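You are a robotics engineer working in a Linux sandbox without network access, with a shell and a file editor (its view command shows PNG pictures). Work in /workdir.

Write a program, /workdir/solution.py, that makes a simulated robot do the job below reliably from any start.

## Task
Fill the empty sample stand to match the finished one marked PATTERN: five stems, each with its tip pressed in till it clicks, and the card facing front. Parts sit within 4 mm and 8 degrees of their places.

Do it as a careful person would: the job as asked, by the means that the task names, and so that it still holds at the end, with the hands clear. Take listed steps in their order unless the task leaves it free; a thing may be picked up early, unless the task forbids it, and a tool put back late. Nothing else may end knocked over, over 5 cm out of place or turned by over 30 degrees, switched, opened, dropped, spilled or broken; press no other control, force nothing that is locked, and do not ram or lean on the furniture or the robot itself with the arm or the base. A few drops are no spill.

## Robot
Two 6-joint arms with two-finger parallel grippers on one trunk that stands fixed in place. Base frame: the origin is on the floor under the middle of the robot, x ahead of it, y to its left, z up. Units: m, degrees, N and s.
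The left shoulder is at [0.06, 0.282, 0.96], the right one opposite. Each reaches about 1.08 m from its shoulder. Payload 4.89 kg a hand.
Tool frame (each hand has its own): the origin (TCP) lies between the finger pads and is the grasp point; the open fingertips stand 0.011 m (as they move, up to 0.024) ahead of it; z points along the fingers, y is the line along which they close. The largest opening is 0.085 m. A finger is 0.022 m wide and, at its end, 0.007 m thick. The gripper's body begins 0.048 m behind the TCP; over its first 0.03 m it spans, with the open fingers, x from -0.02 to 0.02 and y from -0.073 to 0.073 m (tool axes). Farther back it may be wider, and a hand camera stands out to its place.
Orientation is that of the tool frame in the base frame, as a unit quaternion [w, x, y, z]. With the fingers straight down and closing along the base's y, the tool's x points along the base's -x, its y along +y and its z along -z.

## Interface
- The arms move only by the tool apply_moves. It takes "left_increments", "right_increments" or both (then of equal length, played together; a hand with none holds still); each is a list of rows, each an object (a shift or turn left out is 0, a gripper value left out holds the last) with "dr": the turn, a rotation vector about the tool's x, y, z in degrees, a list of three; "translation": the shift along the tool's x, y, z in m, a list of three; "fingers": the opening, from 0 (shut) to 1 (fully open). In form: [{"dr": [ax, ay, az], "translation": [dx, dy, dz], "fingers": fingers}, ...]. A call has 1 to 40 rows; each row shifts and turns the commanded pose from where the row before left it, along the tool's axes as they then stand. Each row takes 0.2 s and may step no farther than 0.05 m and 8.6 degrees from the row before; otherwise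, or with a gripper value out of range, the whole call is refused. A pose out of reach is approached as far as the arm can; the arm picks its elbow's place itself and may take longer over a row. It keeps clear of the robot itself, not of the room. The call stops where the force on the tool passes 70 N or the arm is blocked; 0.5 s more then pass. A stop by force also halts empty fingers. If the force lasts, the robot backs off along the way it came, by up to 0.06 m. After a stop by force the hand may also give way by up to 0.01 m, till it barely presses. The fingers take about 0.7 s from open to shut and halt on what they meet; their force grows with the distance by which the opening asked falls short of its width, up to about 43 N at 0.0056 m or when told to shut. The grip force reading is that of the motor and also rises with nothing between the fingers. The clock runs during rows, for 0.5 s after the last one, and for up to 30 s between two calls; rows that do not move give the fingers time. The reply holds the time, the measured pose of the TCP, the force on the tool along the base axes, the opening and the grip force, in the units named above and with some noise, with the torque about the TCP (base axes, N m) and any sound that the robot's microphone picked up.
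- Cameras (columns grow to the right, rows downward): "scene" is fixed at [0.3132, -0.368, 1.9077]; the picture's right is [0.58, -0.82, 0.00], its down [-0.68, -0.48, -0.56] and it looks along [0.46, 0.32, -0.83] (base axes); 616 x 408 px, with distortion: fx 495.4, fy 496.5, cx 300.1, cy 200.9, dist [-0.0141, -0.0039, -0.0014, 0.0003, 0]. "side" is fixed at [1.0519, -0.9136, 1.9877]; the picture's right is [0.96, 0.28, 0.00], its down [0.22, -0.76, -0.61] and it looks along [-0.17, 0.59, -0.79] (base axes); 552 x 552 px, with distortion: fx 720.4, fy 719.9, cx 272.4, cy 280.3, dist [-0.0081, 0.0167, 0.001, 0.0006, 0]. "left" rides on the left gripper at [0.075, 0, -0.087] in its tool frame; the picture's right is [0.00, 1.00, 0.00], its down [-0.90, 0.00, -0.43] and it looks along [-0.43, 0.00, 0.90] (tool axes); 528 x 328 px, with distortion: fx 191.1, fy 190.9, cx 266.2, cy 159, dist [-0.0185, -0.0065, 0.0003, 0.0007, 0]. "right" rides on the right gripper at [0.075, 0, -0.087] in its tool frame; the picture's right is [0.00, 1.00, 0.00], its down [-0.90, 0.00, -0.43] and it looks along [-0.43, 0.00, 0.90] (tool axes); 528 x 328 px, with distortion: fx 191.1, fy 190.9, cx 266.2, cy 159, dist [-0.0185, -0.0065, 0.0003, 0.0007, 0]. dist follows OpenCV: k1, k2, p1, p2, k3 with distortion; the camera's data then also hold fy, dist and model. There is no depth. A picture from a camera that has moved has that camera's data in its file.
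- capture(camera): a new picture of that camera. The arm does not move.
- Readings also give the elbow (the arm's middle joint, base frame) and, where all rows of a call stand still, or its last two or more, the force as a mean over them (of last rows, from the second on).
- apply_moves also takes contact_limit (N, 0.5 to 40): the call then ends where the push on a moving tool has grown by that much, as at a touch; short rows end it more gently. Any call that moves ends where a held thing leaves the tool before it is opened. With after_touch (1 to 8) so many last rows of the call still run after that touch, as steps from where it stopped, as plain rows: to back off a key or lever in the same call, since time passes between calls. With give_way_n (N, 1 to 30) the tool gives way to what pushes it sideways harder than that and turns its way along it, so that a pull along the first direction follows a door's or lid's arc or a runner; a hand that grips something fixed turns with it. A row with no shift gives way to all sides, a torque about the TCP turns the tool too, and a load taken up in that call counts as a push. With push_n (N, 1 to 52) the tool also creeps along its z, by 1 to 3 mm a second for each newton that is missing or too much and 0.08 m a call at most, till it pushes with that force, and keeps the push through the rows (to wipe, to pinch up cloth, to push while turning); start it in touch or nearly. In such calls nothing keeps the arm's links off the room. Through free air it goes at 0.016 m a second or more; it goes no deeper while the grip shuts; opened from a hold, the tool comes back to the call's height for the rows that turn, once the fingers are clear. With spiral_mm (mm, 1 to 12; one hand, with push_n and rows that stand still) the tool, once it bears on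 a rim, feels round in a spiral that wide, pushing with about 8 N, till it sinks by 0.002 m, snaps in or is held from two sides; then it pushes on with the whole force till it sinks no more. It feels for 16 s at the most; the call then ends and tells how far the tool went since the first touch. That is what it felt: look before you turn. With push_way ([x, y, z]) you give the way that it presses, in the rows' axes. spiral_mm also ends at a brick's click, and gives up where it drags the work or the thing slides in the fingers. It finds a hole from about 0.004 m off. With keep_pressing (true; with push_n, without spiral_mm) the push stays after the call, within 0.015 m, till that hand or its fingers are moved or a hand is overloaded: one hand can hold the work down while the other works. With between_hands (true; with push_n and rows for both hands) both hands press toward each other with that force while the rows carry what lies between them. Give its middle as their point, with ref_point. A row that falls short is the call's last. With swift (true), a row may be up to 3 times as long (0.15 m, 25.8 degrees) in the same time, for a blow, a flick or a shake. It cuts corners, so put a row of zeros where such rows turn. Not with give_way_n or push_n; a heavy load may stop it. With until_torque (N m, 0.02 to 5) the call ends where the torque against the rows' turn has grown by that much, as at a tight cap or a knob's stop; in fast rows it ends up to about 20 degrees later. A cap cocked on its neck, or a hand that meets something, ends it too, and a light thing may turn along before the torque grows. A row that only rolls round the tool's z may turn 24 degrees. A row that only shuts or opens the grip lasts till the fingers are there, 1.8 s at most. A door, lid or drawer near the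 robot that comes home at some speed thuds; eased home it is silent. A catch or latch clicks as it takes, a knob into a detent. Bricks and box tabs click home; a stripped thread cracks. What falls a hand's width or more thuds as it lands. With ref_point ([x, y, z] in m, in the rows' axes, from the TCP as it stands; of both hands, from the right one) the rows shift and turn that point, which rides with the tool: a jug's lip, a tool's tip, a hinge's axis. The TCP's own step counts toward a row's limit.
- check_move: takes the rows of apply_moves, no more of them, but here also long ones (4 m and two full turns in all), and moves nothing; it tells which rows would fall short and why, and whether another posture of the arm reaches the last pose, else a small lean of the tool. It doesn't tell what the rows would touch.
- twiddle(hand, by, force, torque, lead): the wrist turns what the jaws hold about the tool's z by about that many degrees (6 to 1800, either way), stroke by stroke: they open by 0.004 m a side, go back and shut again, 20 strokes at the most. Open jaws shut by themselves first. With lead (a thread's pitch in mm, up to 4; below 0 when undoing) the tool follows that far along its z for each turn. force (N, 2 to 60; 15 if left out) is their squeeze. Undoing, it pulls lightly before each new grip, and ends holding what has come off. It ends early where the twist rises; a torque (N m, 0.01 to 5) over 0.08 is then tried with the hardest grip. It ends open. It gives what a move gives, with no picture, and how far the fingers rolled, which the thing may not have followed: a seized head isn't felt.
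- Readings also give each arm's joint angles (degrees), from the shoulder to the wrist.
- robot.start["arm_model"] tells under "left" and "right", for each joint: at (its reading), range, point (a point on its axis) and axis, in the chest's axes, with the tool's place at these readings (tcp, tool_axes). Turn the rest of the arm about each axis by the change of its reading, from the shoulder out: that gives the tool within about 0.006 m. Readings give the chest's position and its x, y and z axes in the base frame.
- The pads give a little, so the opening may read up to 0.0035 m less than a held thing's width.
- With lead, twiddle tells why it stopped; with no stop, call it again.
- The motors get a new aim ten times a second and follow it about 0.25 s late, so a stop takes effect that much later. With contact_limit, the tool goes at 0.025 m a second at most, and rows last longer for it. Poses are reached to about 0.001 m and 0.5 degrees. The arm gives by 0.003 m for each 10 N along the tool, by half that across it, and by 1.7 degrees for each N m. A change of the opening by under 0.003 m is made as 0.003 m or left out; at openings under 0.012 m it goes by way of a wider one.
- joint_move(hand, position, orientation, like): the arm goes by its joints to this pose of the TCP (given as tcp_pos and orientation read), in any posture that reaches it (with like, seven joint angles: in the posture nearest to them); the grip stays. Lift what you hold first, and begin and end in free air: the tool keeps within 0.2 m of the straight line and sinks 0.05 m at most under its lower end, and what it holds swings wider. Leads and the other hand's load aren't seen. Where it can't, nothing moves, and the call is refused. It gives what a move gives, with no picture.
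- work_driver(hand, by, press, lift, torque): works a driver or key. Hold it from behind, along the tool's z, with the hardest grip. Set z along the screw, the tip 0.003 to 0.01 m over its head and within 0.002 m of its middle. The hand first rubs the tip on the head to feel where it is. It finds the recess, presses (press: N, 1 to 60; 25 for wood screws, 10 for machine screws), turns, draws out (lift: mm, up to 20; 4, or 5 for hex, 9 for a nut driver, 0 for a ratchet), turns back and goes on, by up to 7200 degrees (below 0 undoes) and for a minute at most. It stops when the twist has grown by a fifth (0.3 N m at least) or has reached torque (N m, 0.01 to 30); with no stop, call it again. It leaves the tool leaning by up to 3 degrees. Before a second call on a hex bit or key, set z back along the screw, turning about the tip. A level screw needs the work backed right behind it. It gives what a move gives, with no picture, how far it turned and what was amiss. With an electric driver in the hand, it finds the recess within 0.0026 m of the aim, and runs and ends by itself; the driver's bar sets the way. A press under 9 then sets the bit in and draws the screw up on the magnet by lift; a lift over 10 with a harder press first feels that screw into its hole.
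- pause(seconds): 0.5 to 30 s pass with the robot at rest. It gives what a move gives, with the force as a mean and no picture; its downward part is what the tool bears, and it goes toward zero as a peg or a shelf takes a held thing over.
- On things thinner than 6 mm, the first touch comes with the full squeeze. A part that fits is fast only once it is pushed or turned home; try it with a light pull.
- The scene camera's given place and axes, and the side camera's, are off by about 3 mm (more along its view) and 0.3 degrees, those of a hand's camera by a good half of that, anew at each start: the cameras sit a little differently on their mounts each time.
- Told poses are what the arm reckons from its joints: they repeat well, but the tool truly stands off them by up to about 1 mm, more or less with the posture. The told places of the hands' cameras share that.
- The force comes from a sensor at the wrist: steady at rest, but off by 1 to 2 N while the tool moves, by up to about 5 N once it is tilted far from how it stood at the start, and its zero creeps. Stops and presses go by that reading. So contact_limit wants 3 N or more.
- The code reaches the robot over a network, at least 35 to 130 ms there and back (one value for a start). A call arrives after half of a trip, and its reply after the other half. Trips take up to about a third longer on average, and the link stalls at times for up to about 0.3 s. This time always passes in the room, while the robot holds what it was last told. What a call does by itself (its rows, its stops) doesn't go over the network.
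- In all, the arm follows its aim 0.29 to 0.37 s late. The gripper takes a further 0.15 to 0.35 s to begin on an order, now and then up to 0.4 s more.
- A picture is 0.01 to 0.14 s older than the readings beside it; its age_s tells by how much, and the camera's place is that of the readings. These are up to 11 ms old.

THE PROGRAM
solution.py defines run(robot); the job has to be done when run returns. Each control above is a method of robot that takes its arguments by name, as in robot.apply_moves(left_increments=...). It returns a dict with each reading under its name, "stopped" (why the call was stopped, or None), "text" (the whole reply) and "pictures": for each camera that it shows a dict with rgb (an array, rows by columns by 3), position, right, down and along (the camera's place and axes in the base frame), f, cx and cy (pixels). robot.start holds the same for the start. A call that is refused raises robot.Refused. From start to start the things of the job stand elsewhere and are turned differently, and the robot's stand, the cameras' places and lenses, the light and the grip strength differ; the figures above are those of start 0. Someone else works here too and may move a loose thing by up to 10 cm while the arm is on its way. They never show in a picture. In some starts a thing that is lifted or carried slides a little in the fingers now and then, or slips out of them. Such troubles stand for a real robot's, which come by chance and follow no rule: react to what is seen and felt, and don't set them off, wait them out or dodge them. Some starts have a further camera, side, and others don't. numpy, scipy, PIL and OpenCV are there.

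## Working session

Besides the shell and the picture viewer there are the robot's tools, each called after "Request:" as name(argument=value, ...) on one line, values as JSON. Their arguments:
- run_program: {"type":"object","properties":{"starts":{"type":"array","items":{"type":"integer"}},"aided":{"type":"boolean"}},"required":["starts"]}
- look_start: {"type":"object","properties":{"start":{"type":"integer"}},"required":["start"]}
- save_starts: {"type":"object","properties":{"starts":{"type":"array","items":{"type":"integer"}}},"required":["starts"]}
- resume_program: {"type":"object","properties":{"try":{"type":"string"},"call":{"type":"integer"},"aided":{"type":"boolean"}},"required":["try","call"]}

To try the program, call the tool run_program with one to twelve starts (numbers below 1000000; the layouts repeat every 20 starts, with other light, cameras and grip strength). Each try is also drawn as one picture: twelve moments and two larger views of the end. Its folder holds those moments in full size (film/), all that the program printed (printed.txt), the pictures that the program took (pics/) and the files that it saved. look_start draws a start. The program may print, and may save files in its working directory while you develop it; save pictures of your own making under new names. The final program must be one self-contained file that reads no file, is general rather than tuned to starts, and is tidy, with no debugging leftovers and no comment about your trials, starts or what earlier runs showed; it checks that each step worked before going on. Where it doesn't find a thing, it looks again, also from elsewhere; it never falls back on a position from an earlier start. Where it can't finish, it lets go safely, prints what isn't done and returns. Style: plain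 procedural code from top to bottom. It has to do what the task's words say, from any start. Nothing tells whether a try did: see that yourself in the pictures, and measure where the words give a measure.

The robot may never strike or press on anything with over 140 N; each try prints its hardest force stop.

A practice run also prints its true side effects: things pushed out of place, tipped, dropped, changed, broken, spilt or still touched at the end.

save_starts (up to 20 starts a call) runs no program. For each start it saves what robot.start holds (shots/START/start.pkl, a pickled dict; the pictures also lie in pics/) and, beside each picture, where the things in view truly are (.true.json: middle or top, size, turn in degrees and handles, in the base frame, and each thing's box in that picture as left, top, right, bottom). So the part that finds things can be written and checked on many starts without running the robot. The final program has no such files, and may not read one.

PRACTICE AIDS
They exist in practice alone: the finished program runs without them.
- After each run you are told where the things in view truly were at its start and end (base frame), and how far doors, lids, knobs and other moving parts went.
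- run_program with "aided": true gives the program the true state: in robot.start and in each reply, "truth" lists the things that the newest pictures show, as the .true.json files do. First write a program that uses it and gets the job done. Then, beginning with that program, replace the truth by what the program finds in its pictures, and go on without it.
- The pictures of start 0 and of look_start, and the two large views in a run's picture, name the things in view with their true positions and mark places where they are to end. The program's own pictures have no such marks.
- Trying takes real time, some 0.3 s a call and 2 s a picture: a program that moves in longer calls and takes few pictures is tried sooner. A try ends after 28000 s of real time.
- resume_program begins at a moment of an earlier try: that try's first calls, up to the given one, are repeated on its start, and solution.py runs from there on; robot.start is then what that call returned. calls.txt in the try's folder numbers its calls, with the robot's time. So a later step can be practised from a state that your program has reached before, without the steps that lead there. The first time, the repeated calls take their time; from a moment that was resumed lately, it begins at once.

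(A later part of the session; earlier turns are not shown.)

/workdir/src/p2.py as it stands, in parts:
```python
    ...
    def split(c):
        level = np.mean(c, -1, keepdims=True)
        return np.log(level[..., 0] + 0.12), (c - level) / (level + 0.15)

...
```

```bash
cd /workdir; sed -n 1,340p src/p5.py
```

```text
# ---------------------------------------------------------------- looking round

SEEN = 0.24
SURE, FAIR = 1.05, 0.75


def holds(cell, hand):
    return cell.held is not None and cell.held.hand == hand


def look_from(cell, hand, pose, fingers=FULL_OPENING):
    park(cell, OTHER[hand])
    if holds(cell, hand):
        pose, fingers = shifted(pose, 0.07 * UP), None
    travel(cell, hand, within_reach(hand, pose), fingers)
    return take(cell, hand)


def overview(cell, x):
    """Pictures of the whole bench from high up; they serve to calibrate the hands' cameras, too."""
    pics = []
    for hand, ys in (("left", (0.08, 0.3)), ("right", (-0.16, -0.4))):
        pics += [look_from(cell, hand, (np.array([x, y, 0.98]), tool(0, 15))) for y in ys]
        calibrate(cell, hand, pics[-2:])
    return pics


def find_spot(cell, pics, name, spots, near=(0.74, 0), reach=0.55):
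    """Find a stand or board by its colours, off the other spots.  If it doesn't show, look again from elsewhere."""
    others = {key: spot for key, spot in spots.items() if key != name}
    cards = [bodies_of(cell, "pattern", others["pattern"])[-1]] if "pattern" in others else []
    spot, score = best_spot(screened(pics, cards), LOOKS[name], others.values(), near, reach)
    if score < 0.15:
        pics = pics + overview(cell, 0.68)
        spot, score = best_spot(screened(pics, cards), LOOKS[name], others.values(), (0.74, 0), 0.55)
    note("first" if reach > 0.2 else "found", name, spot, score)
    if score < 0.15:
        raise Setback(f"the {name} is nowhere to be seen")
    return spot


def first_look(cell):
    """Find the stands and boards roughly, and choose where to survey them from."""
    cell.spots, cell.stations = {}, []
    pics, spots = overview(cell, (0.58, 0.5, 0.66)[cell.setbacks % 3]), {}
    for name in LOOKS:
        spots[name] = find_spot(cell, pics, name, spots)
    back = max(spots["tip board"][0] + 0.04, spots["pattern"][0] + 0.005) + 0.07
    cell.spots, cell.area = spots, (back - 0.28, back, spots["tip board"][1] - 0.25, spots["pattern"][1] + 0.2)
    for hand, ys in (("left", (spots["pattern"][1] + 0.02, spots["stand"][1] + 0.06)),
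                     ("right", spots["tip board"][1] + np.array([0.09, -0.11]))):
        rows = [(back - 0.22, 0.91, 25), (back - 0.1, 0.92, 10 if back > 0.9 else 0)]
        for y, way in zip(ys, (1, -1)):
            cell.stations += [(hand, (np.array([x, y, z]), tool(0, tilt))) for x, z, tilt in rows[::way]]


def update_spots(cell, pics):
    """Measure the stands and boards.  A board is looked for afresh only while it bears what marks it out."""
    stocked = not cell.sockets or any(name in STEMS and found.nest in range(5) for name, found in cell.parts.items())
    for name, spot in list(cell.spots.items()):
        if {"tip board": cell.card_in == name, "stem board": stocked}.get(name, True):
            spot = find_spot(cell, pics, name, cell.spots, spot, 0.13)
        nearest = sorted(pics, key=lambda pic: np.linalg.norm(pic.eye[:2] - spot[:2] + [0.08, 0]))[:3]
        cell.spots[name], support = fit_spot(cell, nearest, name, spot)
        note("spot", name, cell.spots[name], 0, support)
        if support < 0.3 and not cell.sockets:
            raise Setback(f"the {name} is not where it seemed to be")


def read_pattern(cell, pics):
    """Note which stem and tip stand in which socket; of each kind, four must show clearly."""
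    sockets = holes(cell, "pattern", SOCKETS)
    for again in (False, True):
        pics = pics + (look_round(cell, sockets[2] + TIP_SEAT) if again else [])
        kinds = assign(pics, STEMS, sockets), assign(pics, TIPS, sockets + TIP_SEAT)
        note("pattern", [(name[:3], *found) for kind in kinds for name, found in kind.items()])
        if all(sum(score > SEEN for _, score in kind.values()) >= 4 for kind in kinds):
            cell.sockets = {name: index for kind in kinds for name, (index, _) in kind.items()}
            return
    raise Setback("the pattern can't be made out")


def look_at(cell, target, options, hands=None):
    """A picture of a point from close by, or None if no free hand can get a view of it."""
    options = list(options)
    for hand in hands or hands_for(target):
        pose = None if holds(cell, hand) else viewpoint(cell, hand, target, options)
        if pose:
            return look_from(cell, hand, pose, WATCH_OPENING)
    return None


def look_round(cell, point):
    """Pictures of a point from above and from both sides."""
    above = [(0, 10), (0, -12), (90, 15), (-90, 15), (0, 0), (0, 30), (45, 30), (-45, 30)]
    aside = [[(side * azimuth, slope) for slope in (38, 28) for azimuth in (60, 90, 30, 120, 150, 0)] for side in (1, -1)]
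    pics = []
    for lines in (above, *aside):
        lines = [line for line in lines if all(tool(*line)[:, 2] @ unit(point - pic.eye) < 0.92 for pic in pics)]
        pic = look_at(cell, point, close_views(lines), [pics[0].hand, OTHER[pics[0].hand]] if pics else None)
        pics += [pic] if pic else []
    return pics


def done(cell, name):
    if name == "card":
        return cell.card_in == "stand"
    return at_goal(cell, name) and (name in STEMS or name in cell.pressed)


def lost(cell):
    """The parts whose places are not known.  A tip that is pressed in goes with its stem."""
    return [name for name in RODS if name not in cell.parts and not (cell.held and cell.held.name == name)
            and not (name in cell.pressed and not done(cell, stem_for(cell, name)))]


def remember(cell, name, found):
    cell.parts[name] = found
    for tip in riders(cell, name):
        nest = found.nest if at_goal(cell, name) else None
        cell.parts[tip] = place(found.foot + TIP_SEAT[2] * found.axis, found.axis, nest=nest)


def forget(cell, name):
    for tip in riders(cell, name):
        cell.parts.pop(tip, None)
    return cell.parts.pop(name, None)


def doubt(cell, point):
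    """How much it counts against a point that the fingers have shut on nothing there."""
    return 0.2 * sum(np.linalg.norm(point - miss) < 0.015 for miss in cell.misses)


def inspect(cell, point):
    """Look closely at a point and note the lost parts that are surely there.  Returns the doubtful fits."""
    pics, fits = look_round(cell, point + 0.008 * UP), []
    while pics and lost(cell):
        views = [close_up(pic, point + 0.01 * UP) for pic in screened(pics, known_parts(cell))]
        fits = [(name, identify(cell, views, name, point)) for name in lost(cell)]
        for name, found in fits:
            found.score -= doubt(cell, middle_of(name, found)) + 0.2 * (len(pics) == 1)
        name, found = max(fits, key=lambda entry: entry[1].score)
        note("fits", len(pics), [(key[:3], fitted.score) for key, fitted in fits], name, middle_of(name, found), found.axis, found.nest)
        if found.score < SURE:
            return fits
        remember(cell, name, found)
    return []


def search(cell, pics, records):
    """Look closely at the likeliest places for the lost parts, then at the rear and the front of the bench."""
    front, back, right, left = cell.area
    checked, doubtful = [], []
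    for rows in ((), (back - 0.025, front + 0.07)):
        if rows and lost(cell):
            points = grid(rows, np.arange(right + 0.08, left - 0.1, 0.16), [BENCH + 0.02])
            pics = [look_at(cell, point, close_views([(0, 5), (0, -10), (0, 20)], [0.2]))
                    for point in points[np.argsort(points[:, 1])]]
            pics = [pic for pic in pics if pic]
            records = [scenery(cell, pic) for pic in pics]
        if not (pics and lost(cell)):
            break
        chances = len(lost(cell)) + 3
        ranked = [(score - doubt(cell, point), point) for score, point in suspects(cell, pics, records, lost(cell))]
        note("suspects", [np.r_[score, point[:2]] for score, point in ranked[:6]])
        for score, point in sorted(ranked, key=lambda entry: -entry[0]):
            if chances and lost(cell) and score > 0.3 and all(np.hypot(*(point - other)[:2]) > 0.02 for other in checked):
                chances -= 1
                checked.append(point)
                doubtful += inspect(cell, point)
    for name, found in sorted(doubtful, key=lambda entry: -entry[1].score):
        if name in lost(cell) and found.score > FAIR:
            remember(cell, name, found)


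def survey(cell):
    """Look over the bench: where the stands, boards and parts are, and what is in place."""
    if not cell.sockets:
        first_look(cell)
    pics = [look_from(cell, *station) for station in cell.stations]
    update_spots(cell, pics)
    if not cell.sockets:
        measure_area(cell, pics)
        read_pattern(cell, pics)
        for names in (STEMS, TIPS):
            feet = nests(cell, next(iter(names)))[:5]
            cell.parts.update({name: place(feet[nest], nest=nest) for name, (nest, _) in assign(pics, names, feet).items()})
    shows = {name: card_shows(pics, card_pose(name, cell.spots[name]))[0] for name in ("tip board", "stand")}
    note("card", list(shows.values()))
    cell.card_in = max(shows, key=shows.get) if max(shows.values()) > 0.05 and not cell.held else None
    standing = {name: in_nest(cell, pics, name, found.nest) for name, found in cell.parts.items() if found.nest is not None}
    note("standing", [(name[:3], found.score) for name, found in standing.items()])
    cell.parts = {name: found for name, found in {**cell.parts, **standing}.items() if found.score > SEEN}
    if not cell.held:
        cell.records = cell.records or [scenery(cell, pic) for pic in pics]
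        search(cell, pics, cell.records)
        if not lost(cell):
            cell.records = screened(pics, known_parts(cell), 4)


# ---------------------------------------------------------------- picking up

def sight_part(cell, pic, name):
    """Measure a part's place in a picture taken from close over it.  Returns how far it was off."""
    old, middle = cell.parts[name], middle_of(name, cell.parts[name])
    line = middle + np.outer(np.arange(0.012, 0.12, 0.002), unit(pic.eye - middle))
    if old.nest is None and distance(line, standing_things(cell, [name, *riders(cell, name)])).min() < 0.002:
        return 0.0
    forget(cell, name)
    view = close_up(pic, middle)
    if old.nest is None:
        found = settle([view], name, old)
        seen = found.score > FAIR - 0.1
    else:
        steps = grid(span(0.004, 0.001), span(0.006, 0.00025), [0])
        shifts = steps @ turn(UP, bearing(old.foot - pic.eye)).T
        scores = match([pic], name, old.foot + shifts, UP)
        edges = agreement([view], rod_bodies(name, old.foot, UP), shifts)
        best = np.argmax(scores / 3 + edges - abs(steps) @ [80, 10, 0])
        found = place(old.foot + shifts[best], UP, scores[best] + edges[best], old.nest)
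        seen = found.score > 0.42
    note("sight", name, found.score, (found.foot - old.foot) * 1000)
    draw("sight", [pic], lambda pic: rod_bodies(name, found.foot, found.axis), found.foot)
    if not seen:
        cell.misses.append(middle_of(name, old))
        raise Setback(f"the {name} is no longer where it was")
    remember(cell, name, found)
    return np.linalg.norm(found.foot - old.foot) + 0.02 * np.linalg.norm(found.axis - old.axis)


def sight_card(cell, pic):
    old = cell.spots[cell.card_in]
    spot, support = fit_spot(cell, [pic], cell.card_in, old, 0.005)
    note("sight card", support, spot - old)
    if support < 0.35:
        raise Setback("the card is no longer where it was")
    cell.spots[cell.card_in] = spot
    return np.linalg.norm(spot[:2] - old[:2])


def hover(cell, plan):
    """Bring the open hand over the place where it is to grip."""
    prisms, shape = obstacles(cell), hand_points(HOVER_OPENING)
    poses = [within_reach(plan.hand, shifted(plan.pose, high * UP)) for high in (0.04, 0.06, 0.08, 0.1, 0.12)]
    park(cell, OTHER[plan.hand])
    pose = next((pose for pose in poses if clearance(plan.hand, pose, shape, prisms) > 0.008), poses[-1])
    if not travel(cell, plan.hand, pose, max(HOVER_OPENING, plan.width)):
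        raise Setback(f"the {plan.hand} hand fell short of its goal")


def approach(cell, name, planner):
    """Hover over a thing and look at it till its place is certain.  Returns the plan for gripping it."""
    plan, certain = planner(cell, name), False
    cell.tries[name] += plan is not None
    for _ in range(4):
        if plan is None:
            return None
        hover(cell, plan)
        if certain:
            return plan
        pic = take(cell, plan.hand)
        certain = (sight_card(cell, pic) if name == "card" else sight_part(cell, pic, name)) < 0.004
        old, plan = plan, planner(cell, name)
        if (plan and plan.hand == old.hand and np.linalg.norm(plan.pose[0] - old.pose[0]) < 0.012
                and np.trace(plan.pose[1].T @ old.pose[1]) > 2.93):
            return plan
    raise Setback(f"the {name} could not be made out clearly")


def feel_down(cell, hand, drop):
    """Lower the hand gently.  Returns True if it touched something on the way."""
    return move(cell, hand, shifted(cell.aim[hand], -drop * UP), step=0.002, touch=3.5)


def rise(cell, hand, by):
    move(cell, hand, shifted(cell.aim[hand], by * UP), step=0.005, rest=3)


def grasp(cell, name, plan):
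    """Go down round a thing and shut the fingers.  Returns the force reading of the free hand."""
    hand = plan.hand
    high = shifted(plan.pose, (cell.aim[hand][0][2] - plan.pose[0][2]) * UP)
    move(cell, hand, within_reach(hand, high), fingers=plan.width, rest=3)
    free = load(cell, hand)
    down = [within_reach(hand, pose) for pose in poses_between(hand, high, shifted(plan.pose, 0.008 * UP), 0.01)]
    touched = move(cell, hand, *down, step=0.005, touch=6) or feel_down(cell, hand, 0.008 + 0.004 * plan.endwise)
    short = measured(cell, hand)[0][2] - plan.pose[0][2]
    note("pick", name, hand, touched, short * 1000)
    found = forget(cell, name)
    cell.pressed.discard(name)
    if touched or plan.endwise:
        rise(cell, hand, 0.0012 if touched else 0.0035)
    width = set_fingers(cell, hand, 0) if short < 0.003 else 0
    note("width", width * 1000)
    if not EMPTY < width < plan.width - 0.005:
        cell.misses += [middle_of(name, found)] if found else []
        set_fingers(cell, hand, plan.width)
        raise Setback(f"the fingers did not get hold of the {name}")
    cell.held = SimpleNamespace(name=name, hand=hand, grip=plan.grip, planned=plan.grip)
    return free


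def pick(cell, name, plan):
    free = grasp(cell, name, plan)
    if name == "card":
        cell.card_in = None
    for step, risen in ((0.009, 0.009), (0.007, 0.016), (0.009, 0.025)):
        rise(cell, plan.hand, step)
        note("lift", load(cell, plan.hand) - free, opening(cell, plan.hand) * 1000)
        if name in TIPS and load(cell, plan.hand) < free - 2.1:
            rise(cell, plan.hand, 0.0005 - risen)
            release(cell)
            raise Setback(f"the {name} sticks in its board")


# ---------------------------------------------------------------- putting down

def release(cell):
    hand, cell.held = cell.held.hand, None
    set_fingers(cell, hand, max(opening(cell, hand) + 0.012, 0.022))


def set_down(cell, upright=False):
    """Put the held thing on the bench, and see how it comes to rest."""
    name, hand, (pose, point) = cell.held.name, cell.held.hand, plan_lay(cell, upright)
    park(cell, OTHER[hand])
    travel(cell, hand, shifted(pose, 0.05 * UP))
    feel_down(cell, hand, 0.058)
    rise(cell, hand, 0.0007 if upright else 0.001)
    release(cell)
    rise(cell, hand, 0.02)
    cell.patches.append(point)
    found = dict(inspect(cell, point)).get(name)
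    if found and found.score > FAIR:
        remember(cell, name, found)
```

```bash
cd /workdir; sed -n 340,680p src/p5.py; cat src/dev.py; cat nt.sh
```

```text
def nudged(pose, numbers):
    return pose[0] + numbers[:3], turn(numbers[3:6]) @ pose[1]


def sight_goal(cell, pics, turned):
    """Measure the held thing's goal in the two hands' pictures.

    Returns it, and the shift that brings the watching camera into register with the holder's."""
    name = cell.held.name
    if name in TIPS:
        stem, steps = stem_for(cell, name), span(0.005, 0.001)
        seat, axes = goal_of(cell, name, turned)
        shifts = grid(steps, steps, [0])
        colours = np.mean([match([pic], stem, seat - TIP_SEAT + shifts, UP) for pic in pics], 0)
        best = np.argmax(colours + edge_scores(pics, rod_bodies(stem, seat - TIP_SEAT, UP), shifts))
        goal, score, spread = (seat + shifts[best], axes), colours[best], (0.5, 0.5, 0.01)
        bodies = rod_bodies(stem, goal[0] - TIP_SEAT, UP)
    else:
        base = cell.card_to if name == "card" else "stand"
        cell.spots[base], score = fit_spot(cell, pics, base, cell.spots[base], 0.004)
        goal, spread = goal_of(cell, name, turned), (0.2, 0.2, 0.5)
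        bodies = bodies_of(cell, base, cell.spots[base])
        if name in STEMS:
            bodies = [holes(cell, "stand", lathe((18.8, 9.9), at=SOCKETS[cell.sockets[stem], :2] * 1000))
                      for stem in STEMS if not done(cell, stem) and abs(cell.sockets[stem] - cell.sockets[name]) < 2]
    bodies = [local(goal, body) for body in bodies]

    def model(numbers, pic):
        return [carry(nudged(goal, numbers), body) + numbers[6:] * (pic is pics[1]) for body in bodies]

    numbers, support = fit(pics, model, np.zeros(9), (0.002, 0.002, 0.001, *spread, 0.001, 0.001, 0.001),
                           (3, 2, 1.5, 1.5), 0.04)
    note("goal", name, score, support, numbers[:3] * 1000, numbers[3:6], numbers[6:] * 1000)
    draw("goal", pics, lambda pic: model(numbers, pic), goal[0])
    if score < 0.15:
        raise Setback(f"the place for the {name} is no longer where it was")
    return (goal[0] + numbers[:3], turn(UP, numbers[5]) @ goal[1]), numbers[6:]


def sight_held(cell, own, others):
    """Measure the held thing's pose in the hand.  Returns how far that moves its foot.

    own are the holding hand's pictures, others the changes that the watching hand sees."""
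    name, planned, pads_centre = cell.held.name, cell.held.planned, np.array([0, 0, 0.019])
    steps = span(0.016, 0.0016) if name == "card" else span(0.009, 0.001)
    shifts, trials = grid(steps, [0], steps), []
    for angle in span(20, 4):
        swung = turn([0, 1, 0], angle)
        trial = pads_centre + swung @ (planned[0] - pads_centre), swung @ planned[1]
        scores = -0.012 * abs(angle) - 0.25 * ((shifts / steps[-1]) ** 2).sum(1)
        for views, weight in ((own, 1), (others, 0.5)):
            for view in views:
                pose, moves = compose(view.holder, trial), shifts @ view.holder[1].T
                scores += weight * edge_scores([view], [carry(pose, body) for body in SHAPES[name]], moves) / len(views)
                if views is others and name == "card":
                    scores += 2 * card_shows([view], pose, moves) / len(views)
                elif views is others:
                    scores += 0.6 * np.tanh(cover_scores(view, name, pose, moves) / (40 if name in TIPS else 200)) / len(views)
        trials.append((scores.max(), angle, shifted(trial, shifts[scores.argmax()])))
    score, angle, trial = max(trials)
    if score < (0.7 if name in STEMS else 0.35):
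        note("held", name, score)
        raise Setback(f"the {name} no longer shows between the fingers as it was taken")

    def grip_for(numbers):
        return compose(trial, (numbers[:3], turn(numbers[3:])))

    def model(numbers, view):
        return [carry(compose(view.holder, grip_for(numbers)), body) for body in SHAPES[name]]

    spread = (0.001, 0.001, 0.001, 2, 0.1, 0.1) if name == "card" else (0.001, 0.001, 0.001, 2, 2, 0.01)
    numbers, support = fit(own + others, model, np.zeros(6), spread, (2.5, 2, 1.5, 1.5))
    old, cell.held.grip = cell.held.grip, grip_for(numbers)
    note("held", name, score, angle, support, local(planned, cell.held.grip[0]) * 1000,
         Rotation.from_matrix(planned[1].T @ cell.held.grip[1]).as_rotvec(degrees=True))
    draw("held", [own[-1], others[-1]], lambda view: model(numbers, view), carry(own[-1].holder, cell.held.grip[0]))
    return np.linalg.norm(cell.held.grip[0] - old[0])


def over_goal(cell, goal, gap):
    """The hand's pose that holds the thing so far above the mouth of its goal."""
    return compose(shifted(goal, (depth_of(cell.held.name) + gap) * UP), inverse(cell.held.grip))


def hold_over(cell, goal, gap):
    name, hand, pose = cell.held.name, cell.held.hand, over_goal(cell, goal, gap)
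    if clearance(hand, pose, hand_points(0.01), obstacles(cell, partners(cell, name)), 0) < 0:
        raise Setback(f"the {name} has turned too far in the fingers")
    move(cell, hand, within_reach(hand, shifted(pose, 0.004 * UP)), pose, step=0.015, rest=2)


def line_up(cell, turned):
    """Measure the goal while the hand is raised, then the held thing as it comes down.  Returns the goal."""
    name, hand = cell.held.name, cell.held.hand
    first, empty = take(cell, hand), take(cell, OTHER[hand])
    goal, register = sight_goal(cell, [first, empty], turned)
    first.holder = empty.holder = first.pose
    own, others = [first], []
    if name == "card":
        sight_held(cell, own, [empty])
    stem = rod_bodies(stem_for(cell, name), goal[0] - TIP_SEAT, UP) if name in TIPS else []
    for gap in (0.016, 0.008, 0.012, 0.008):
        hold_over(cell, goal, gap)
        near, far = take(cell, hand), take(cell, OTHER[hand])
        near.holder = far.holder = near.pose
        far.eye = far.eye - register
        side = np.sign(local(near.pose, far.eye)[1])
        finger = [body for body in finger_bodies(near.pose, opening(cell, hand))
                  if side * local(near.pose, body)[:, 1].mean() > -0.002]
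        own += screened([near], stem)
        others += screened([far if name == "card" else changes(far, empty)], stem + finger)
        if sight_held(cell, own, others) < 0.0006 and len(others) > 1:
            break
    return goal


def above_goal(cell, goal):
    """How far the held thing still is above its goal."""
    return compose(measured(cell, cell.held.hand), cell.held.grip)[0][2] - goal[0][2]


def feel_round(cell, hand):
    """Let the held thing feel round for its hole under a light push."""
    cell.reading = cell.robot.apply_moves(**{hand + "_increments": [{}, {}]}, push_n=5, spiral_mm=4,
                                          push_way=(-UP @ cell.aim[hand][1]).tolist())
    cell.aim[hand] = measured(cell, hand)
    move(cell, hand)


def lower_in(cell, goal):
    """Lower the held stem or card.  Tells whether it went "in", stood on the "rim" or met "air"."""
    hand = cell.held.hand
    touched = feel_down(cell, hand, above_goal(cell, goal) + 0.006)
    note("lower", touched, above_goal(cell, goal) * 1000)
    if touched and cell.held.name in STEMS and above_goal(cell, goal) > 0.0055:
        before = measured(cell, hand)[0]
        feel_round(cell, hand)
        note("spiral", cell.reading["stopped"], above_goal(cell, goal) * 1000, (measured(cell, hand)[0] - before) * 1000)
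    return "air" if not touched else "in" if above_goal(cell, goal) < 0.0055 else "rim"


def press_in(cell, goal):
    """Press the held tip down in small steps.  Tells whether it went "in", stood on the "rim" or met "air".

    A shank that has found the bore sinks as the push grows; one that stands on the rim does not
    sink, and one that slides off the rim loses its push.
    Only a tip that has clicked counts as pressed."""
    hand, met, cell.clicked = cell.held.hand, None, False
    free = load(cell, hand)
    feel_down(cell, hand, max(above_goal(cell, goal) - 0.005, 0))
    for _ in range(24):
        move(cell, hand, shifted(cell.aim[hand], -0.0012 * UP), rest=2)
        push, left = load(cell, hand) - free, above_goal(cell, goal)
        note("press", push, left * 1000, cell.clicked)
        if cell.clicked:
            rise(cell, hand, max(0.0006 * push - 0.001, 0.001))
            cell.pressed.add(cell.held.name)
            return "in"
        if met is None and push > 2:
            met = left
        if left < -0.002 if met is None else push > (8 if met - left < 0.0012 else 24) or met - left > 0.009:
            break
    if met is None or met < 0.001 or push < 5:
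        return "air"
    return "in" if met - left > 0.0025 else "rim"


def feel_for(cell, goal):
    """Try the likeliest places round the goal in turn.  Returns True once the held thing is in."""
    name, hand = cell.held.name, cell.held.hand
    offsets = grid(span(0.0072, 0.0004), span(0.004, 0.0004), [0])
    apart = np.linalg.norm(offsets[:, None] - offsets, axis=-1)
    belief = (1 + ((offsets / [0.002, 0.0012, 1]) ** 2).sum(1)) ** -2.0
    for _ in range(6):
        best = np.argmax((apart < 0.001) @ belief)
        hold_over(cell, shifted(goal, goal[1] @ offsets[best]), 0.004)
        note("peck", offsets[best, :2] * 1000)
        outcome = press_in(cell, goal) if name in TIPS else lower_in(cell, goal)
        if outcome == "in":
            return True
        belief[apart[best] < (0.0037 if outcome == "air" else 0.001)] *= 0.03
        rise(cell, hand, depth_of(name) + 0.007 - min(above_goal(cell, goal), depth_of(name)))
    return False


def leave_in(cell, goal):
    """Let go of the held thing at its goal."""
    name = cell.held.name
    release(cell)
    if name == "card":
        cell.card_in = cell.card_to
    elif name in STEMS or name in cell.pressed:
        remember(cell, name, place(goal[0], nest=5 + cell.sockets[name]))
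    else:
        raise Setback(f"the {name} has not clicked")


def put(cell):
    name, hand = cell.held.name, cell.held.hand
    plan = plan_put(cell, name, hand, cell.held.grip)
    if plan is None:
        raise Setback(f"the {name} can't be brought to its place as it is held")
    turned, view = plan
    park(cell, OTHER[hand])
    over_bare_bench = -0.07 * heading(cell.spots["stand"][2]) * (name != "card")
    if not travel(cell, hand, over_goal(cell, goal_of(cell, name, turned), RAISED), aside=over_bare_bench):
        raise Setback(f"the {hand} hand fell short of its goal")
    travel(cell, OTHER[hand], view, WATCH_OPENING)
    for _ in range(2):
        goal = line_up(cell, turned)
        if feel_for(cell, goal):
            leave_in(cell, goal)
            park(cell, OTHER[hand])
            return
        hold_over(cell, goal, RAISED)
    raise Setback(f"the {name} would not go in")


# ---------------------------------------------------------------- the job

MOST_TRIES = 9


def strayed(cell, name):
    """Whether a part lies on the stand."""
    return (name in cell.parts and name not in cell.pressed and lies(cell.parts[name])
            and distance(middle_of(name, cell.parts[name])[None] * [1, 1, 0],
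                         [prism(cell.spots["stand"], *STAND_BOXES[0])])[0] < 0.005)


def unfinished(cell):
    """What is still to do, in order: what is loose on the stand, stems, tips, card."""
    order = sorted(RODS, key=lambda name: (not at_goal(cell, name), not strayed(cell, name), name in TIPS,
                                           cell.sockets.get(name, 0)))
    return [name for name in [*order, "card"] if not done(cell, name)]


def ready(cell, name):
    if name == "card":
        return cell.card_in == "tip board"
    return name in cell.parts and (name in STEMS or done(cell, stem_for(cell, name)))


def make_room(cell, name):
    """Stand the stems that hem in a part on the bench."""
    for stem in in_the_way(cell, name):
        plan = approach(cell, stem, plan_pick)
        if plan:
            cell.tries[name] += 0.5
            pick(cell, stem, plan)
            set_down(cell, upright=True)
            inspect(cell, middle_of(name, forget(cell, name)) - 0.005 * UP)
        if name not in cell.parts:
            raise Setback(f"the {name} is no longer where it was")


def fit_in(cell, name):
    """Bring a thing to its place, or else to a handier place on the bench."""
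    plan = approach(cell, name, plan_pick) if ready(cell, name) else None
    if plan and name in TIPS and at_goal(cell, name):
        grasp(cell, name, plan)
        press_in(cell, goal_of(cell, name))
        leave_in(cell, goal_of(cell, name))
    elif plan:
        pick(cell, name, plan)
        put(cell)
    elif name in RODS and (strayed(cell, name) or ready(cell, name) and lies(cell.parts[name])):
        if strayed(cell, name):
            make_room(cell, name)
        plan = approach(cell, name, plan_rescue)
        if plan:
            pick(cell, name, plan)
            set_down(cell)


def work(cell, stuck):
    """Take on the first thing that can be done; the card waits for the rest unless the job is stuck.

    Returns False if there was nothing."""
    left, before = unfinished(cell), dict(cell.tries)
    for name in sorted(left, key=lambda name: (name == "card", cell.tries[name] > 3)):
        if cell.tries[name] < MOST_TRIES and (name != "card" or stuck or len(left) == 1):
            fit_in(cell, name)
        if cell.tries != before:
            return True
    return False


def withdraw(cell):
    for hand in sorted(SIDE, key=lambda hand: -cell.aim[hand][0][2]):
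        park(cell, hand)


def retry_card(cell):
    """Try the stand again with the held card; every other time, give it back to its board for a new grip."""
    cell.tries["card"] += 1
    cell.card_to = "tip board" if cell.tries["card"] % 2 else "stand"
    put(cell)


def run(robot):
    cell = SimpleNamespace(robot=robot, reading=robot.start, aim={}, mounts={}, lens_shift={}, white={}, held=None,
                           clicked=False, setbacks=0, area=(0.70, 0.77, -0.45, 0.45), spots={}, parts={},
                           sockets={}, stations=[], records=[], misses=[], patches=[], pressed=set(), card_in="tip board",
                           card_to="stand", tries=dict.fromkeys([*RODS, "card"], 0))
    for hand in SIDE:
        pose, raw = measured(cell, hand), robot.start["pictures"][hand]
        cell.aim[hand], cell.lens_shift[hand], cell.white[hand] = pose, np.zeros(3), np.float32([200] * 3)
        cell.mounts[hand] = local(pose, raw["position"]), np.array([raw["right"], raw["down"], raw["along"]]) @ pose[1]
    idle = 0
    for rounds_left in range(40, 0, -1):
        try:
            if cell.held and (cell.held.name in RODS or cell.tries["card"] >= MOST_TRIES or rounds_left < 5):
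                set_down(cell, upright=cell.held.name == "card")
            withdraw(cell)
            survey(cell)
            if cell.held:
                retry_card(cell)
            elif not unfinished(cell) or idle == 3 or rounds_left < 5:
                withdraw(cell)
                break
            idle, cell.card_to = idle + 1, "stand"
            while work(cell, stuck=idle > 1):
                idle = 0
        except (Setback, robot.Refused) as trouble:
            idle, cell.setbacks = 0, cell.setbacks + 1
            print("Setback:", trouble)
            note("SETBACK", trouble)
    print("Not done: " + ", ".join(unfinished(cell)) if unfinished(cell) else "The stand matches the pattern.")


# ================= development wrapper
import sys,pickle,time,traceback
NOTES=[]; SKETCH=[]
def _f(x):
    if isinstance(x,(float,np.floating)): return '%.3f'%x if abs(x)<1 else '%.1f'%x
    if isinstance(x,(list,tuple,np.ndarray)): return '['+' '.join(_f(v) for v in x)+']'
    return str(x)
def note(*a): NOTES.append('%d '%(len(REC.log)-1)+' '.join(_f(x) for x in a))
_note=note
def note(*a):
    _note(*a)
    if a[0]=='SETBACK' and sum('SETBACK' in n for n in NOTES)>=SETBACKS: raise Enough
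def draw(tag,pics,model,at): pass
LIMIT=1100; SETBACKS=12; DROP=0; CARDDROP=0
def slim(d):
    if not isinstance(d,dict): return d
    return {**d,'text':d.get('text','')[-300:],'pictures':{c:{k:v for k,v in p.items() if k!='rgb'} for c,p in (d.get('pictures') or {}).items()}}
class Enough(BaseException): pass
class Rec:
    Refused=None
    def __init__(s,r):
        s.r=r; s.Refused=r.Refused; s.log=[]; s.truth={}; s.held=None; s.dropped=[]; s.rng=np.random.default_rng(int(r.start["pictures"]["left"]["rgb"].sum())); s.start=s.strip(r.start); s.log.append(('start',{},r.start))
    def strip(s,d):
        t=d.get('truth')
        if t:
            for x in (t.get('things') if isinstance(t,dict) else t): s.truth[x['name']]=x
        return {k:v for k,v in d.items() if k!='truth'}
    def call(s,n,k):
        if type(s.r).__name__=='Fake' or n!='apply_moves' or not(DROP or CARDDROP): return getattr(s.r,n)(**k)
        held=sys._getframe(2).f_locals['cell'].held; key=[a for a in k if a.endswith('increments')][0]
        if held is not s.held:
            s.held=held; s.wait=-1
            if held and s.rng.random()<(CARDDROP if held.name=='card' else DROP)*0.5**s.dropped.count(held.name): s.wait=s.rng.choice([1,3,4,4,4,4,4,5,6,7])
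        if held and key.startswith(held.hand) and len(k)==1 and not any('fingers' in r for r in k[key]):
            s.wait-=1
            if s.wait==-1:
                s.dropped.append(held.name); note('INJECT',held.name); m=s.rng.integers(1,len(k[key])+1)
                d=s.r.apply_moves(**{key:k[key][:m]+[{'fingers':0.3}]+[{}]*(2 if m<36 else 0)} if m<40 else {key:[{'fingers':0.3}]})
                d=s.r.apply_moves(**{key:[{'fingers':0},{}]}); return {**d,'stopped':'injected'}
        return s.r.apply_moves(**k)
    def __getattr__(s,n):
        def f(**k):
            if len(s.log)>LIMIT: raise Enough
            try: d=s.call(n,k)
            except s.Refused as e:
                s.log.append((n,k,str(e))); raise
            s.log.append((n,k,d))
            if d.get('heard') and d['heard']!='snap': note('HEARD',d['heard'])
            return s.strip(d)
        return f
_run=run
def run(robot):
    global REC
    REC=Rec(robot); t=time.time(); c=time.process_time()
    try: _run(REC)
    except Enough: pass
    except Exception: note(traceback.format_exc()); raise
    finally:
        note('END real',time.time()-t,'cpu',time.process_time()-c,'sim',[d['time_s'] for n,k,d in REC.log if isinstance(d,dict) and 'time_s' in d][-1])
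        if type(robot).__name__!='Fake': pickle.dump([(n,k,slim(d)) for n,k,d in REC.log],open('log.pkl','wb')); open('notes.txt','w').write('\n'.join(NOTES)+'\n')
# nt.sh start [from] [to]: notes with press lines folded
d=$(dirname $(ls runs/*_start$1/notes.txt | tail -1))
awk -v a=${2:-0} -v b=${3:-9999} '$1>=a && $1<=b { if ($2=="press") {printf "%s/%s%s ", $3,$4,($5=="True"?"!":""); p=1} else { if(p) print ""; p=0; print substr($0,1,190)} }' $d/notes.txt
```

```bash
cd /workdir; cp -r src src_old9; sh nt.sh 239 | grep -n -i -B12 -A30 "has not clicked" | head -120; cat tt.py; cat ev.py | head -60
```

```text
179-412 sight lip brush 1.7 [-1.9 -0.967 -0.000]
180-415 pick lip brush right False -0.027
181-416 width 7.1
182-417 lift -0.800 7.1
183-418 lift -0.900 7.1
184-419 lift -0.600 7.1
185-423 goal lip brush 0.384 0.637 [0.375 -0.185 0.389] [0.178 -0.116 -0.000] [0.241 -0.003 0.371]
186-426 held lip brush 1.6 0 0.633 [-2.7 0.296 0.682] [0.632 -0.406 -0.000]
187-429 held lip brush 1.4 -4 0.531 [-0.792 0.112 0.949] [0.329 -3.8 0.011]
188-432 held lip brush 1.4 -4 0.565 [-0.593 0.153 1.0] [0.361 -7.7 0.013]
189-433 peck [0.000 0.000]
190-5.1/5.8 6.0/5.6 7.3/5.1 8.0/4.2 9.4/3.9 10.7/3.5 13.0/3.3 14.9/2.9 15.8/2.2 16.2/1.4 16.0/-0.019 15.9/-0.519 16.0/-2.6 15.9/-3.1 16.3/-4.9 
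191:450 SETBACK the lip brush has not clicked
192-469 found pattern [0.813 0.221 6.0] 1.9
193-469 spot pattern [0.817 0.217 5.9] 0 0.712
194-469 found stand [0.782 -0.071 -6.0] 0.545
195-469 spot stand [0.788 -0.069 -7.5] 0 0.507
196-469 spot tip board [0.761 -0.324 -1.3] 0 0.497
197-469 spot stem board [0.655 0.174 10.6] 0 0.738
198-469 card [0.006 0.289]
199-469 standing [[pin 0.530] [whi 0.624] [blu 0.632] [gol 0.544] [gre 0.585] [mas 0.353] [sil 0.705] [flo 0.706] [ste 0.433]]
200-469 suspects [[1.2 0.763 -0.150] [0.642 0.783 -0.123] [0.590 0.794 -0.414] [0.585 0.798 -0.297] [0.583 0.800 -0.356] [0.579 0.797 -0.278]]
201-475 fits 3 [[lip 0.612]] lip brush [0.763 -0.150 0.824] [0.000 0.000 1.0] 9
202-481 fits 3 [[lip 0.435]] lip brush [0.770 -0.153 0.793] [0.703 -0.445 -0.556] None
203-483 fits 1 [[lip 0.645]] lip brush [0.807 -0.383 0.768] [0.093 0.994 0.052] None
204-506 suspects [[1.1 0.763 -0.150] [0.606 0.570 0.232] [0.457 0.573 -0.549] [0.444 0.728 -0.129] [0.417 0.603 0.237] [0.367 0.698 0.141]]
205-512 fits 3 [[lip 0.588]] lip brush [0.570 0.221 0.754] [0.007 0.999 0.052] None
206-519 fits 3 [[lip 0.544]] lip brush [0.569 -0.517 0.754] [0.139 -0.989 0.052] None
207-525 fits 3 [[lip 0.484]] lip brush [0.739 -0.152 0.754] [-0.160 -0.986 0.052] None
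208-532 fits 3 [[lip 0.403]] lip brush [0.593 0.209 0.754] [0.068 0.996 0.052] None
209-550 found pattern [0.813 0.221 3.0] 1.9
210-550 spot pattern [0.817 0.217 5.9] 0 0.710
211-550 found stand [0.784 -0.073 -6.0] 0.544
212-550 spot stand [0.789 -0.069 -7.1] 0 0.438
213-550 spot tip board [0.761 -0.324 -1.3] 0 0.477
214-550 spot stem board [0.656 0.174 10.6] 0 0.732
215-550 card [0.007 0.293]
216-550 standing [[pin 0.552] [whi 0.638] [blu 0.648] [gol 0.544] [gre 0.588] [mas 0.343] [sil 0.688] [flo 0.689] [ste 0.487]]
217-550 suspects [[1.1 0.764 -0.151] [0.587 0.783 -0.123] [0.587 0.795 -0.416] [0.576 0.798 -0.354] [0.576 0.798 -0.318] [0.571 0.798 -0.273]]
218-556 fits 3 [[lip 0.975]] lip brush [0.764 -0.151 0.824] [0.000 0.000 1.0] 9
219-562 fits 3 [[lip 0.268]] lip brush [0.770 -0.109 0.824] [0.000 0.000 1.0] 8
220-585 suspects [[1.1 0.764 -0.151] [0.627 0.569 0.244] [0.553 0.570 0.117] [0.465 0.603 0.235] [0.460 0.728 -0.129] [0.439 0.603 0.214]]
221-591 fits 3 [[lip 0.626]] lip brush [0.570 0.228 0.754] [0.005 0.999 0.052] None
222-597 fits 3 [[lip 0.314]] lip brush [0.592 0.100 0.754] [-0.009 0.999 0.052] None
223-603 fits 3 [[lip 0.399]] lip brush [0.593 0.220 0.754] [0.071 -0.996 0.052] None
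224-610 fits 3 [[lip 0.473]] lip brush [0.749 -0.103 0.754] [0.294 0.954 0.052] None
225-612 sight lip brush 0.713 [1.2 -1.2 0.000]
226-616 pick lip brush right False -0.162
227-617 width 8.5
228-1.7/-0.375 4.0/-0.557 5.8/-0.757 7.3/-0.939 9.0/-1.4 
229:624 SETBACK the lip brush has not clicked
230-642 found pattern [0.813 0.221 6.0] 1.9
231-642 spot pattern [0.817 0.217 5.9] 0 0.693
232-642 found stand [0.781 -0.073 -6.0] 0.541
233-642 spot stand [0.788 -0.069 -7.4] 0 0.470
234-642 spot tip board [0.761 -0.323 -1.3] 0 0.502
235-642 spot stem board [0.655 0.174 10.6] 0 0.741
236-642 card [0.006 0.287]
237-642 standing [[pin 0.547] [whi 0.616] [blu 0.643] [gol 0.564] [gre 0.560] [mas 0.324] [sil 0.697] [flo 0.711] [ste 0.465]]
238-642 suspects [[1.3 0.764 -0.150] [0.683 0.783 -0.126] [0.321 0.824 0.031] [0.289 0.843 0.117] [0.265 0.807 0.316] [0.257 0.866 0.099]]
239-648 fits 3 [[lip 0.537]] lip brush [0.783 -0.149 0.787] [0.000 0.000 1.0] None
240-654 fits 3 [[lip 0.450]] lip brush [0.775 -0.155 0.801] [-0.539 0.320 0.779] None
241-661 fits 3 [[lip 0.513]] lip brush [0.807 0.047 0.754] [0.991 -0.126 0.052] None
242-685 suspects [[0.834 0.764 -0.150] [0.602 0.569 0.232] [0.551 0.573 -0.146] [0.480 0.573 -0.555] [0.440 0.603 0.237] [0.365 0.698 0.141]]
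243-691 fits 3 [[lip 0.629]] lip brush [0.570 0.215 0.754] [0.041 0.998 0.052] None
244-698 fits 3 [[lip 0.470]] lip brush [0.597 -0.130 0.754] [-0.083 0.995 0.052] None
245-704 fits 3 [[lip 0.465]] lip brush [0.572 -0.530 0.754] [-0.229 0.972 0.052] None
246-711 fits 3 [[lip 0.327]] lip brush [0.595 0.224 0.754] [-0.263 0.964 0.052] None
247-729 found pattern [0.813 0.221 3.0] 1.9
248-729 spot pattern [0.817 0.217 5.8] 0 0.696
249-729 found stand [0.784 -0.073 -6.0] 0.543
250-729 spot stand [0.788 -0.068 -7.5] 0 0.515
251-729 spot tip board [0.761 -0.323 -1.4] 0 0.518
252-729 spot stem board [0.656 0.174 10.6] 0 0.763
253-729 card [0.006 0.283]
254-729 standing [[pin 0.530] [whi 0.626] [blu 0.631] [gol 0.563] [gre 0.603] [mas 0.344] [sil 0.697] [flo 0.682] [ste 0.421]]
255-729 suspects [[1.2 0.763 -0.150] [0.647 0.785 -0.125] [0.301 0.824 0.031] [0.298 0.843 0.117] [0.283 0.819 0.316] [0.281 0.866 0.097]]
256-735 fits 3 [[lip 0.525]] lip brush [0.780 -0.149 0.800] [-0.411 -0.042 0.910] None
257-741 fits 3 [[lip 0.729]] lip brush [0.775 -0.105 0.788] [0.000 0.000 1.0] None
258-748 fits 3 [[lip 0.512]] lip brush [0.807 0.048 0.754] [0.981 -0.189 0.052] None
259-772 suspects [[0.754 0.763 -0.150] [0.608 0.570 0.237] [0.472 0.573 -0.554] [0.458 0.603 0.235] [0.361 0.705 0.099] [0.350 0.702 0.120]]
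# truth of one thing along calls: tt.py start from to name hand
from rp import *
from scipy.spatial.transform import Rotation as R
s,a,b,name,h=sys.argv[1:6]; L=pickle.load(open(folder(s)+'/log.pkl','rb'))
for i in range(int(a),int(b)+1):
    n,k,r=L[i]
    if not isinstance(r,dict) or h+'_orientation' not in r: continue
    t=[v for kk,v in things(r).items() if kk.startswith(name) or kk.startswith('large '+name)]
    w,x,y,z=r[h+'_orientation']; M=R.from_quat([x,y,z,w]).as_matrix(); p=np.array(r[h+'_tcp_pos'])
    print(i,n[:5],''.join(kk[0] for kk in k),len(next(iter(k.values()))),p,'z',M[:,2].round(2),'o %.1f'%(r[h+'_opening']*1000),np.array(r[h+'_ft_force']),r.get('heard') or '',*[(np.array(v['centre']),v['tilt'],((np.array(v['centre'])-p)@M*1000).round(0)) for v in t[:1]],str(r.get('stopped') or '')[:40])
# events of a run: jumps of things that the hands did not hold, setbacks
from rp import *
NAMES={v:k for k,v in TN.items()}
for d in sorted(glob.glob(f'runs/{sys.argv[1]}_start*')):
    if len(sys.argv)>2 and d.split('start')[1] not in sys.argv[2:]: continue
    L=pickle.load(open(d+'/log.pkl','rb')); N=open(d+'/notes.txt').read().split('\n'); T={}; out=[]; tcp={}
    for i,(n,k,r) in enumerate(L):
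        if not isinstance(r,dict): continue
        prev=dict(tcp)
        for h in('left','right'):
            if h+'_tcp_pos' in r: tcp[h]=(np.array(r[h+'_tcp_pos']),r[h+'_opening'])
        for a,t in things(r).items():
            if not(a in NAMES or a in('mascara brush','silicone tip','steel ball tip','lip brush','tip board','stem board')): continue
            c=np.array(t['centre']); held=any(np.linalg.norm(c-p)<0.065 and 0.001<o<0.013 for p,o in tcp.values())
            if a in T and not held and np.linalg.norm(c-T[a][0])>0.006 and not(T[a][1] and t['tilt']<8 and c[2]>0.775):
                out.append((i,'%s %s %s->%s tilt %d'%('fell' if T[a][1] else 'JUMP',NAMES.get(a,a),T[a][0],c,t['tilt'])))
            T[a]=(c,held)
    out+=[(int(l.split()[0]),l.split(None,1)[1][:80]) for l in N if 'SETBACK' in l or 'END' in l]
    print(d[-3:]); [print('  ',*o) for o in sorted(out)]
```

```bash
cd /workdir; cat > t80.py <<'E'
import glob,sys,re
import numpy as np
rows=[]
for f in sorted(glob.glob('runs/0[23][0-9]_start*/notes.txt')):
    if int(f[5:8])<24: continue
    cur=None; name=None
    for l in open(f):
        w=l.split()
        if len(w)<2: continue
        if w[1]=='press' and len(w)==5:
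            if cur is None: cur=[]; c0=w[0]
            cur.append((float(w[2]),float(w[3]),w[4]=='True'))
        else:
            if cur: rows.append((f.split('/')[1],c0,name,cur,' '.join(w[1:8]))); cur=None
            if w[1] in('held','pick'): name=w[2]
print(len(rows), sum(r[3][-1][2] for r in rows))
for d,c,name,cur,nxt in rows:
    mx=max(p for p,_,_ in cur)
    met=[l for p,l,_ in cur if p>2]
    if (not cur[-1][2] and met and mx>8 and met[0]-cur[-1][1]>1.0) or mx>12.5:
        print(d,c,name,' '.join('%.1f/%.1f%s'%(p,l,'!'*k) for p,l,k in cur),'->',nxt[:40])
for d,c,name,cur,nxt in rows[-8:]: print('  e.g.',name,' '.join('%.1f/%.1f%s'%(p,l,'!'*k) for p,l,k in cur))
E
python3 t80.py | cut -c1-260
```

```text
397 275
026_start128 349 steel 3.7/4.8 4.4/4.5 6.1/4.3 6.4/3.3 7.9/2.8 8.1/1.9 8.1/1.1 9.2/0.1 9.4/-0.9 10.8/-1.2 11.9/-1.1 12.8/-1.8 13.0/-3.1 13.0/-4.1 13.6/-5.7 -> peck [1.6 -0.400]
026_start128 464 steel 3.0/4.7 3.7/4.5 5.3/4.2 6.9/3.8 8.0/2.7 9.0/2.5 10.8/2.4 12.4/2.2 14.1/2.1 15.1/1.5 14.4/-0.2 14.6/-1.2 10.0/-6.0 -> peck [-2.0 3.6]
026_start133 401 steel 1.9/4.9 3.4/4.3 4.1/4.0 6.2/3.1 6.3/2.4 7.5/1.9 9.8/1.8 11.3/1.6 13.2/1.1 11.3/-1.2! -> sight card 0.861 [0.001 -0.000 0.142]
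030_start161 346 silicone 0.3/2.9 0.5/1.7 1.3/0.9 2.0/0.5 3.5/-0.3 4.3/-0.5 5.6/-0.8 7.1/-1.2 8.6/-1.4 -> peck [0.000 0.000]
033_start197 348 silicone 4.2/5.1 4.3/4.9 6.0/4.6 6.7/3.6 7.9/3.4 9.7/3.1 11.2/2.8 13.3/2.3 14.3/2.1 12.2/-0.4! -> sight flocked tip 0.874 [0.000 0.250 0.0
034_start214 748 steel 1.0/4.1 2.0/3.2 3.1/2.4 4.2/2.1 5.6/1.4 7.3/0.9 7.3/0.2 8.6/-0.6 9.5/-0.9 9.6/-2.2 11.4/-2.6 11.7/-3.8 11.4/-5.1 13.1/-5.1 10.8/-7.6 -> SETBACK the steel ball tip has not
036_start239 435 lip 5.1/5.8 6.0/5.6 7.3/5.1 8.0/4.2 9.4/3.9 10.7/3.5 13.0/3.3 14.9/2.9 15.8/2.2 16.2/1.4 16.0/-0.0 15.9/-0.5 16.0/-2.6 15.9/-3.1 16.3/-4.9 -> SETBACK the lip brush has not clicked
036_start241 342 silicone 1.8/4.3 3.4/3.8 4.6/3.5 5.4/3.3 6.6/2.9 7.0/1.8 8.0/1.7 9.1/1.4 10.6/1.2 12.3/0.8 13.6/0.2 11.6/-2.1! -> sight flocked tip 1.1 [-0.010 -1.2 0.000
  e.g. flocked 2.0/5.3 3.6/4.5 4.7/4.1 5.1/3.8 6.9/3.5 7.6/2.3 8.2/2.0 9.4/1.6 7.3/-1.2!
  e.g. steel 0.8/4.6 2.7/3.3 2.5/3.1 4.4/2.2 5.9/1.8 6.8/0.9 7.4/0.6 8.9/0.1 7.0/-2.8!
  e.g. lip 3.8/5.5 5.5/5.2 5.7/4.8 7.3/4.5 7.3/3.5 8.2/3.3 9.3/2.7 7.0/-0.1!
  e.g. mascara 3.7/4.2 4.6/3.8 5.9/3.3 6.5/3.1 7.4/2.0 8.1/1.8 9.6/1.2 6.6/-1.4!
  e.g. silicone 4.7/5.1 6.8/4.5 7.1/4.2 7.6/3.3 8.0/2.8 9.1/2.3 10.2/1.8 7.3/-0.7!
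  e.g. flocked 3.6/5.5 5.6/5.1 6.0/4.9 6.8/3.8 8.2/3.3 9.8/2.7 7.1/0.1!
  e.g. steel 3.7/5.4 5.0/5.0 5.7/4.0 6.4/3.5 7.8/3.3 8.0/2.8 6.5/0.1!
  e.g. lip 3.3/4.7 4.1/4.5 5.2/4.2 5.9/3.0 7.2/2.6 8.6/1.9 9.5/1.7 6.5/-0.7!
```

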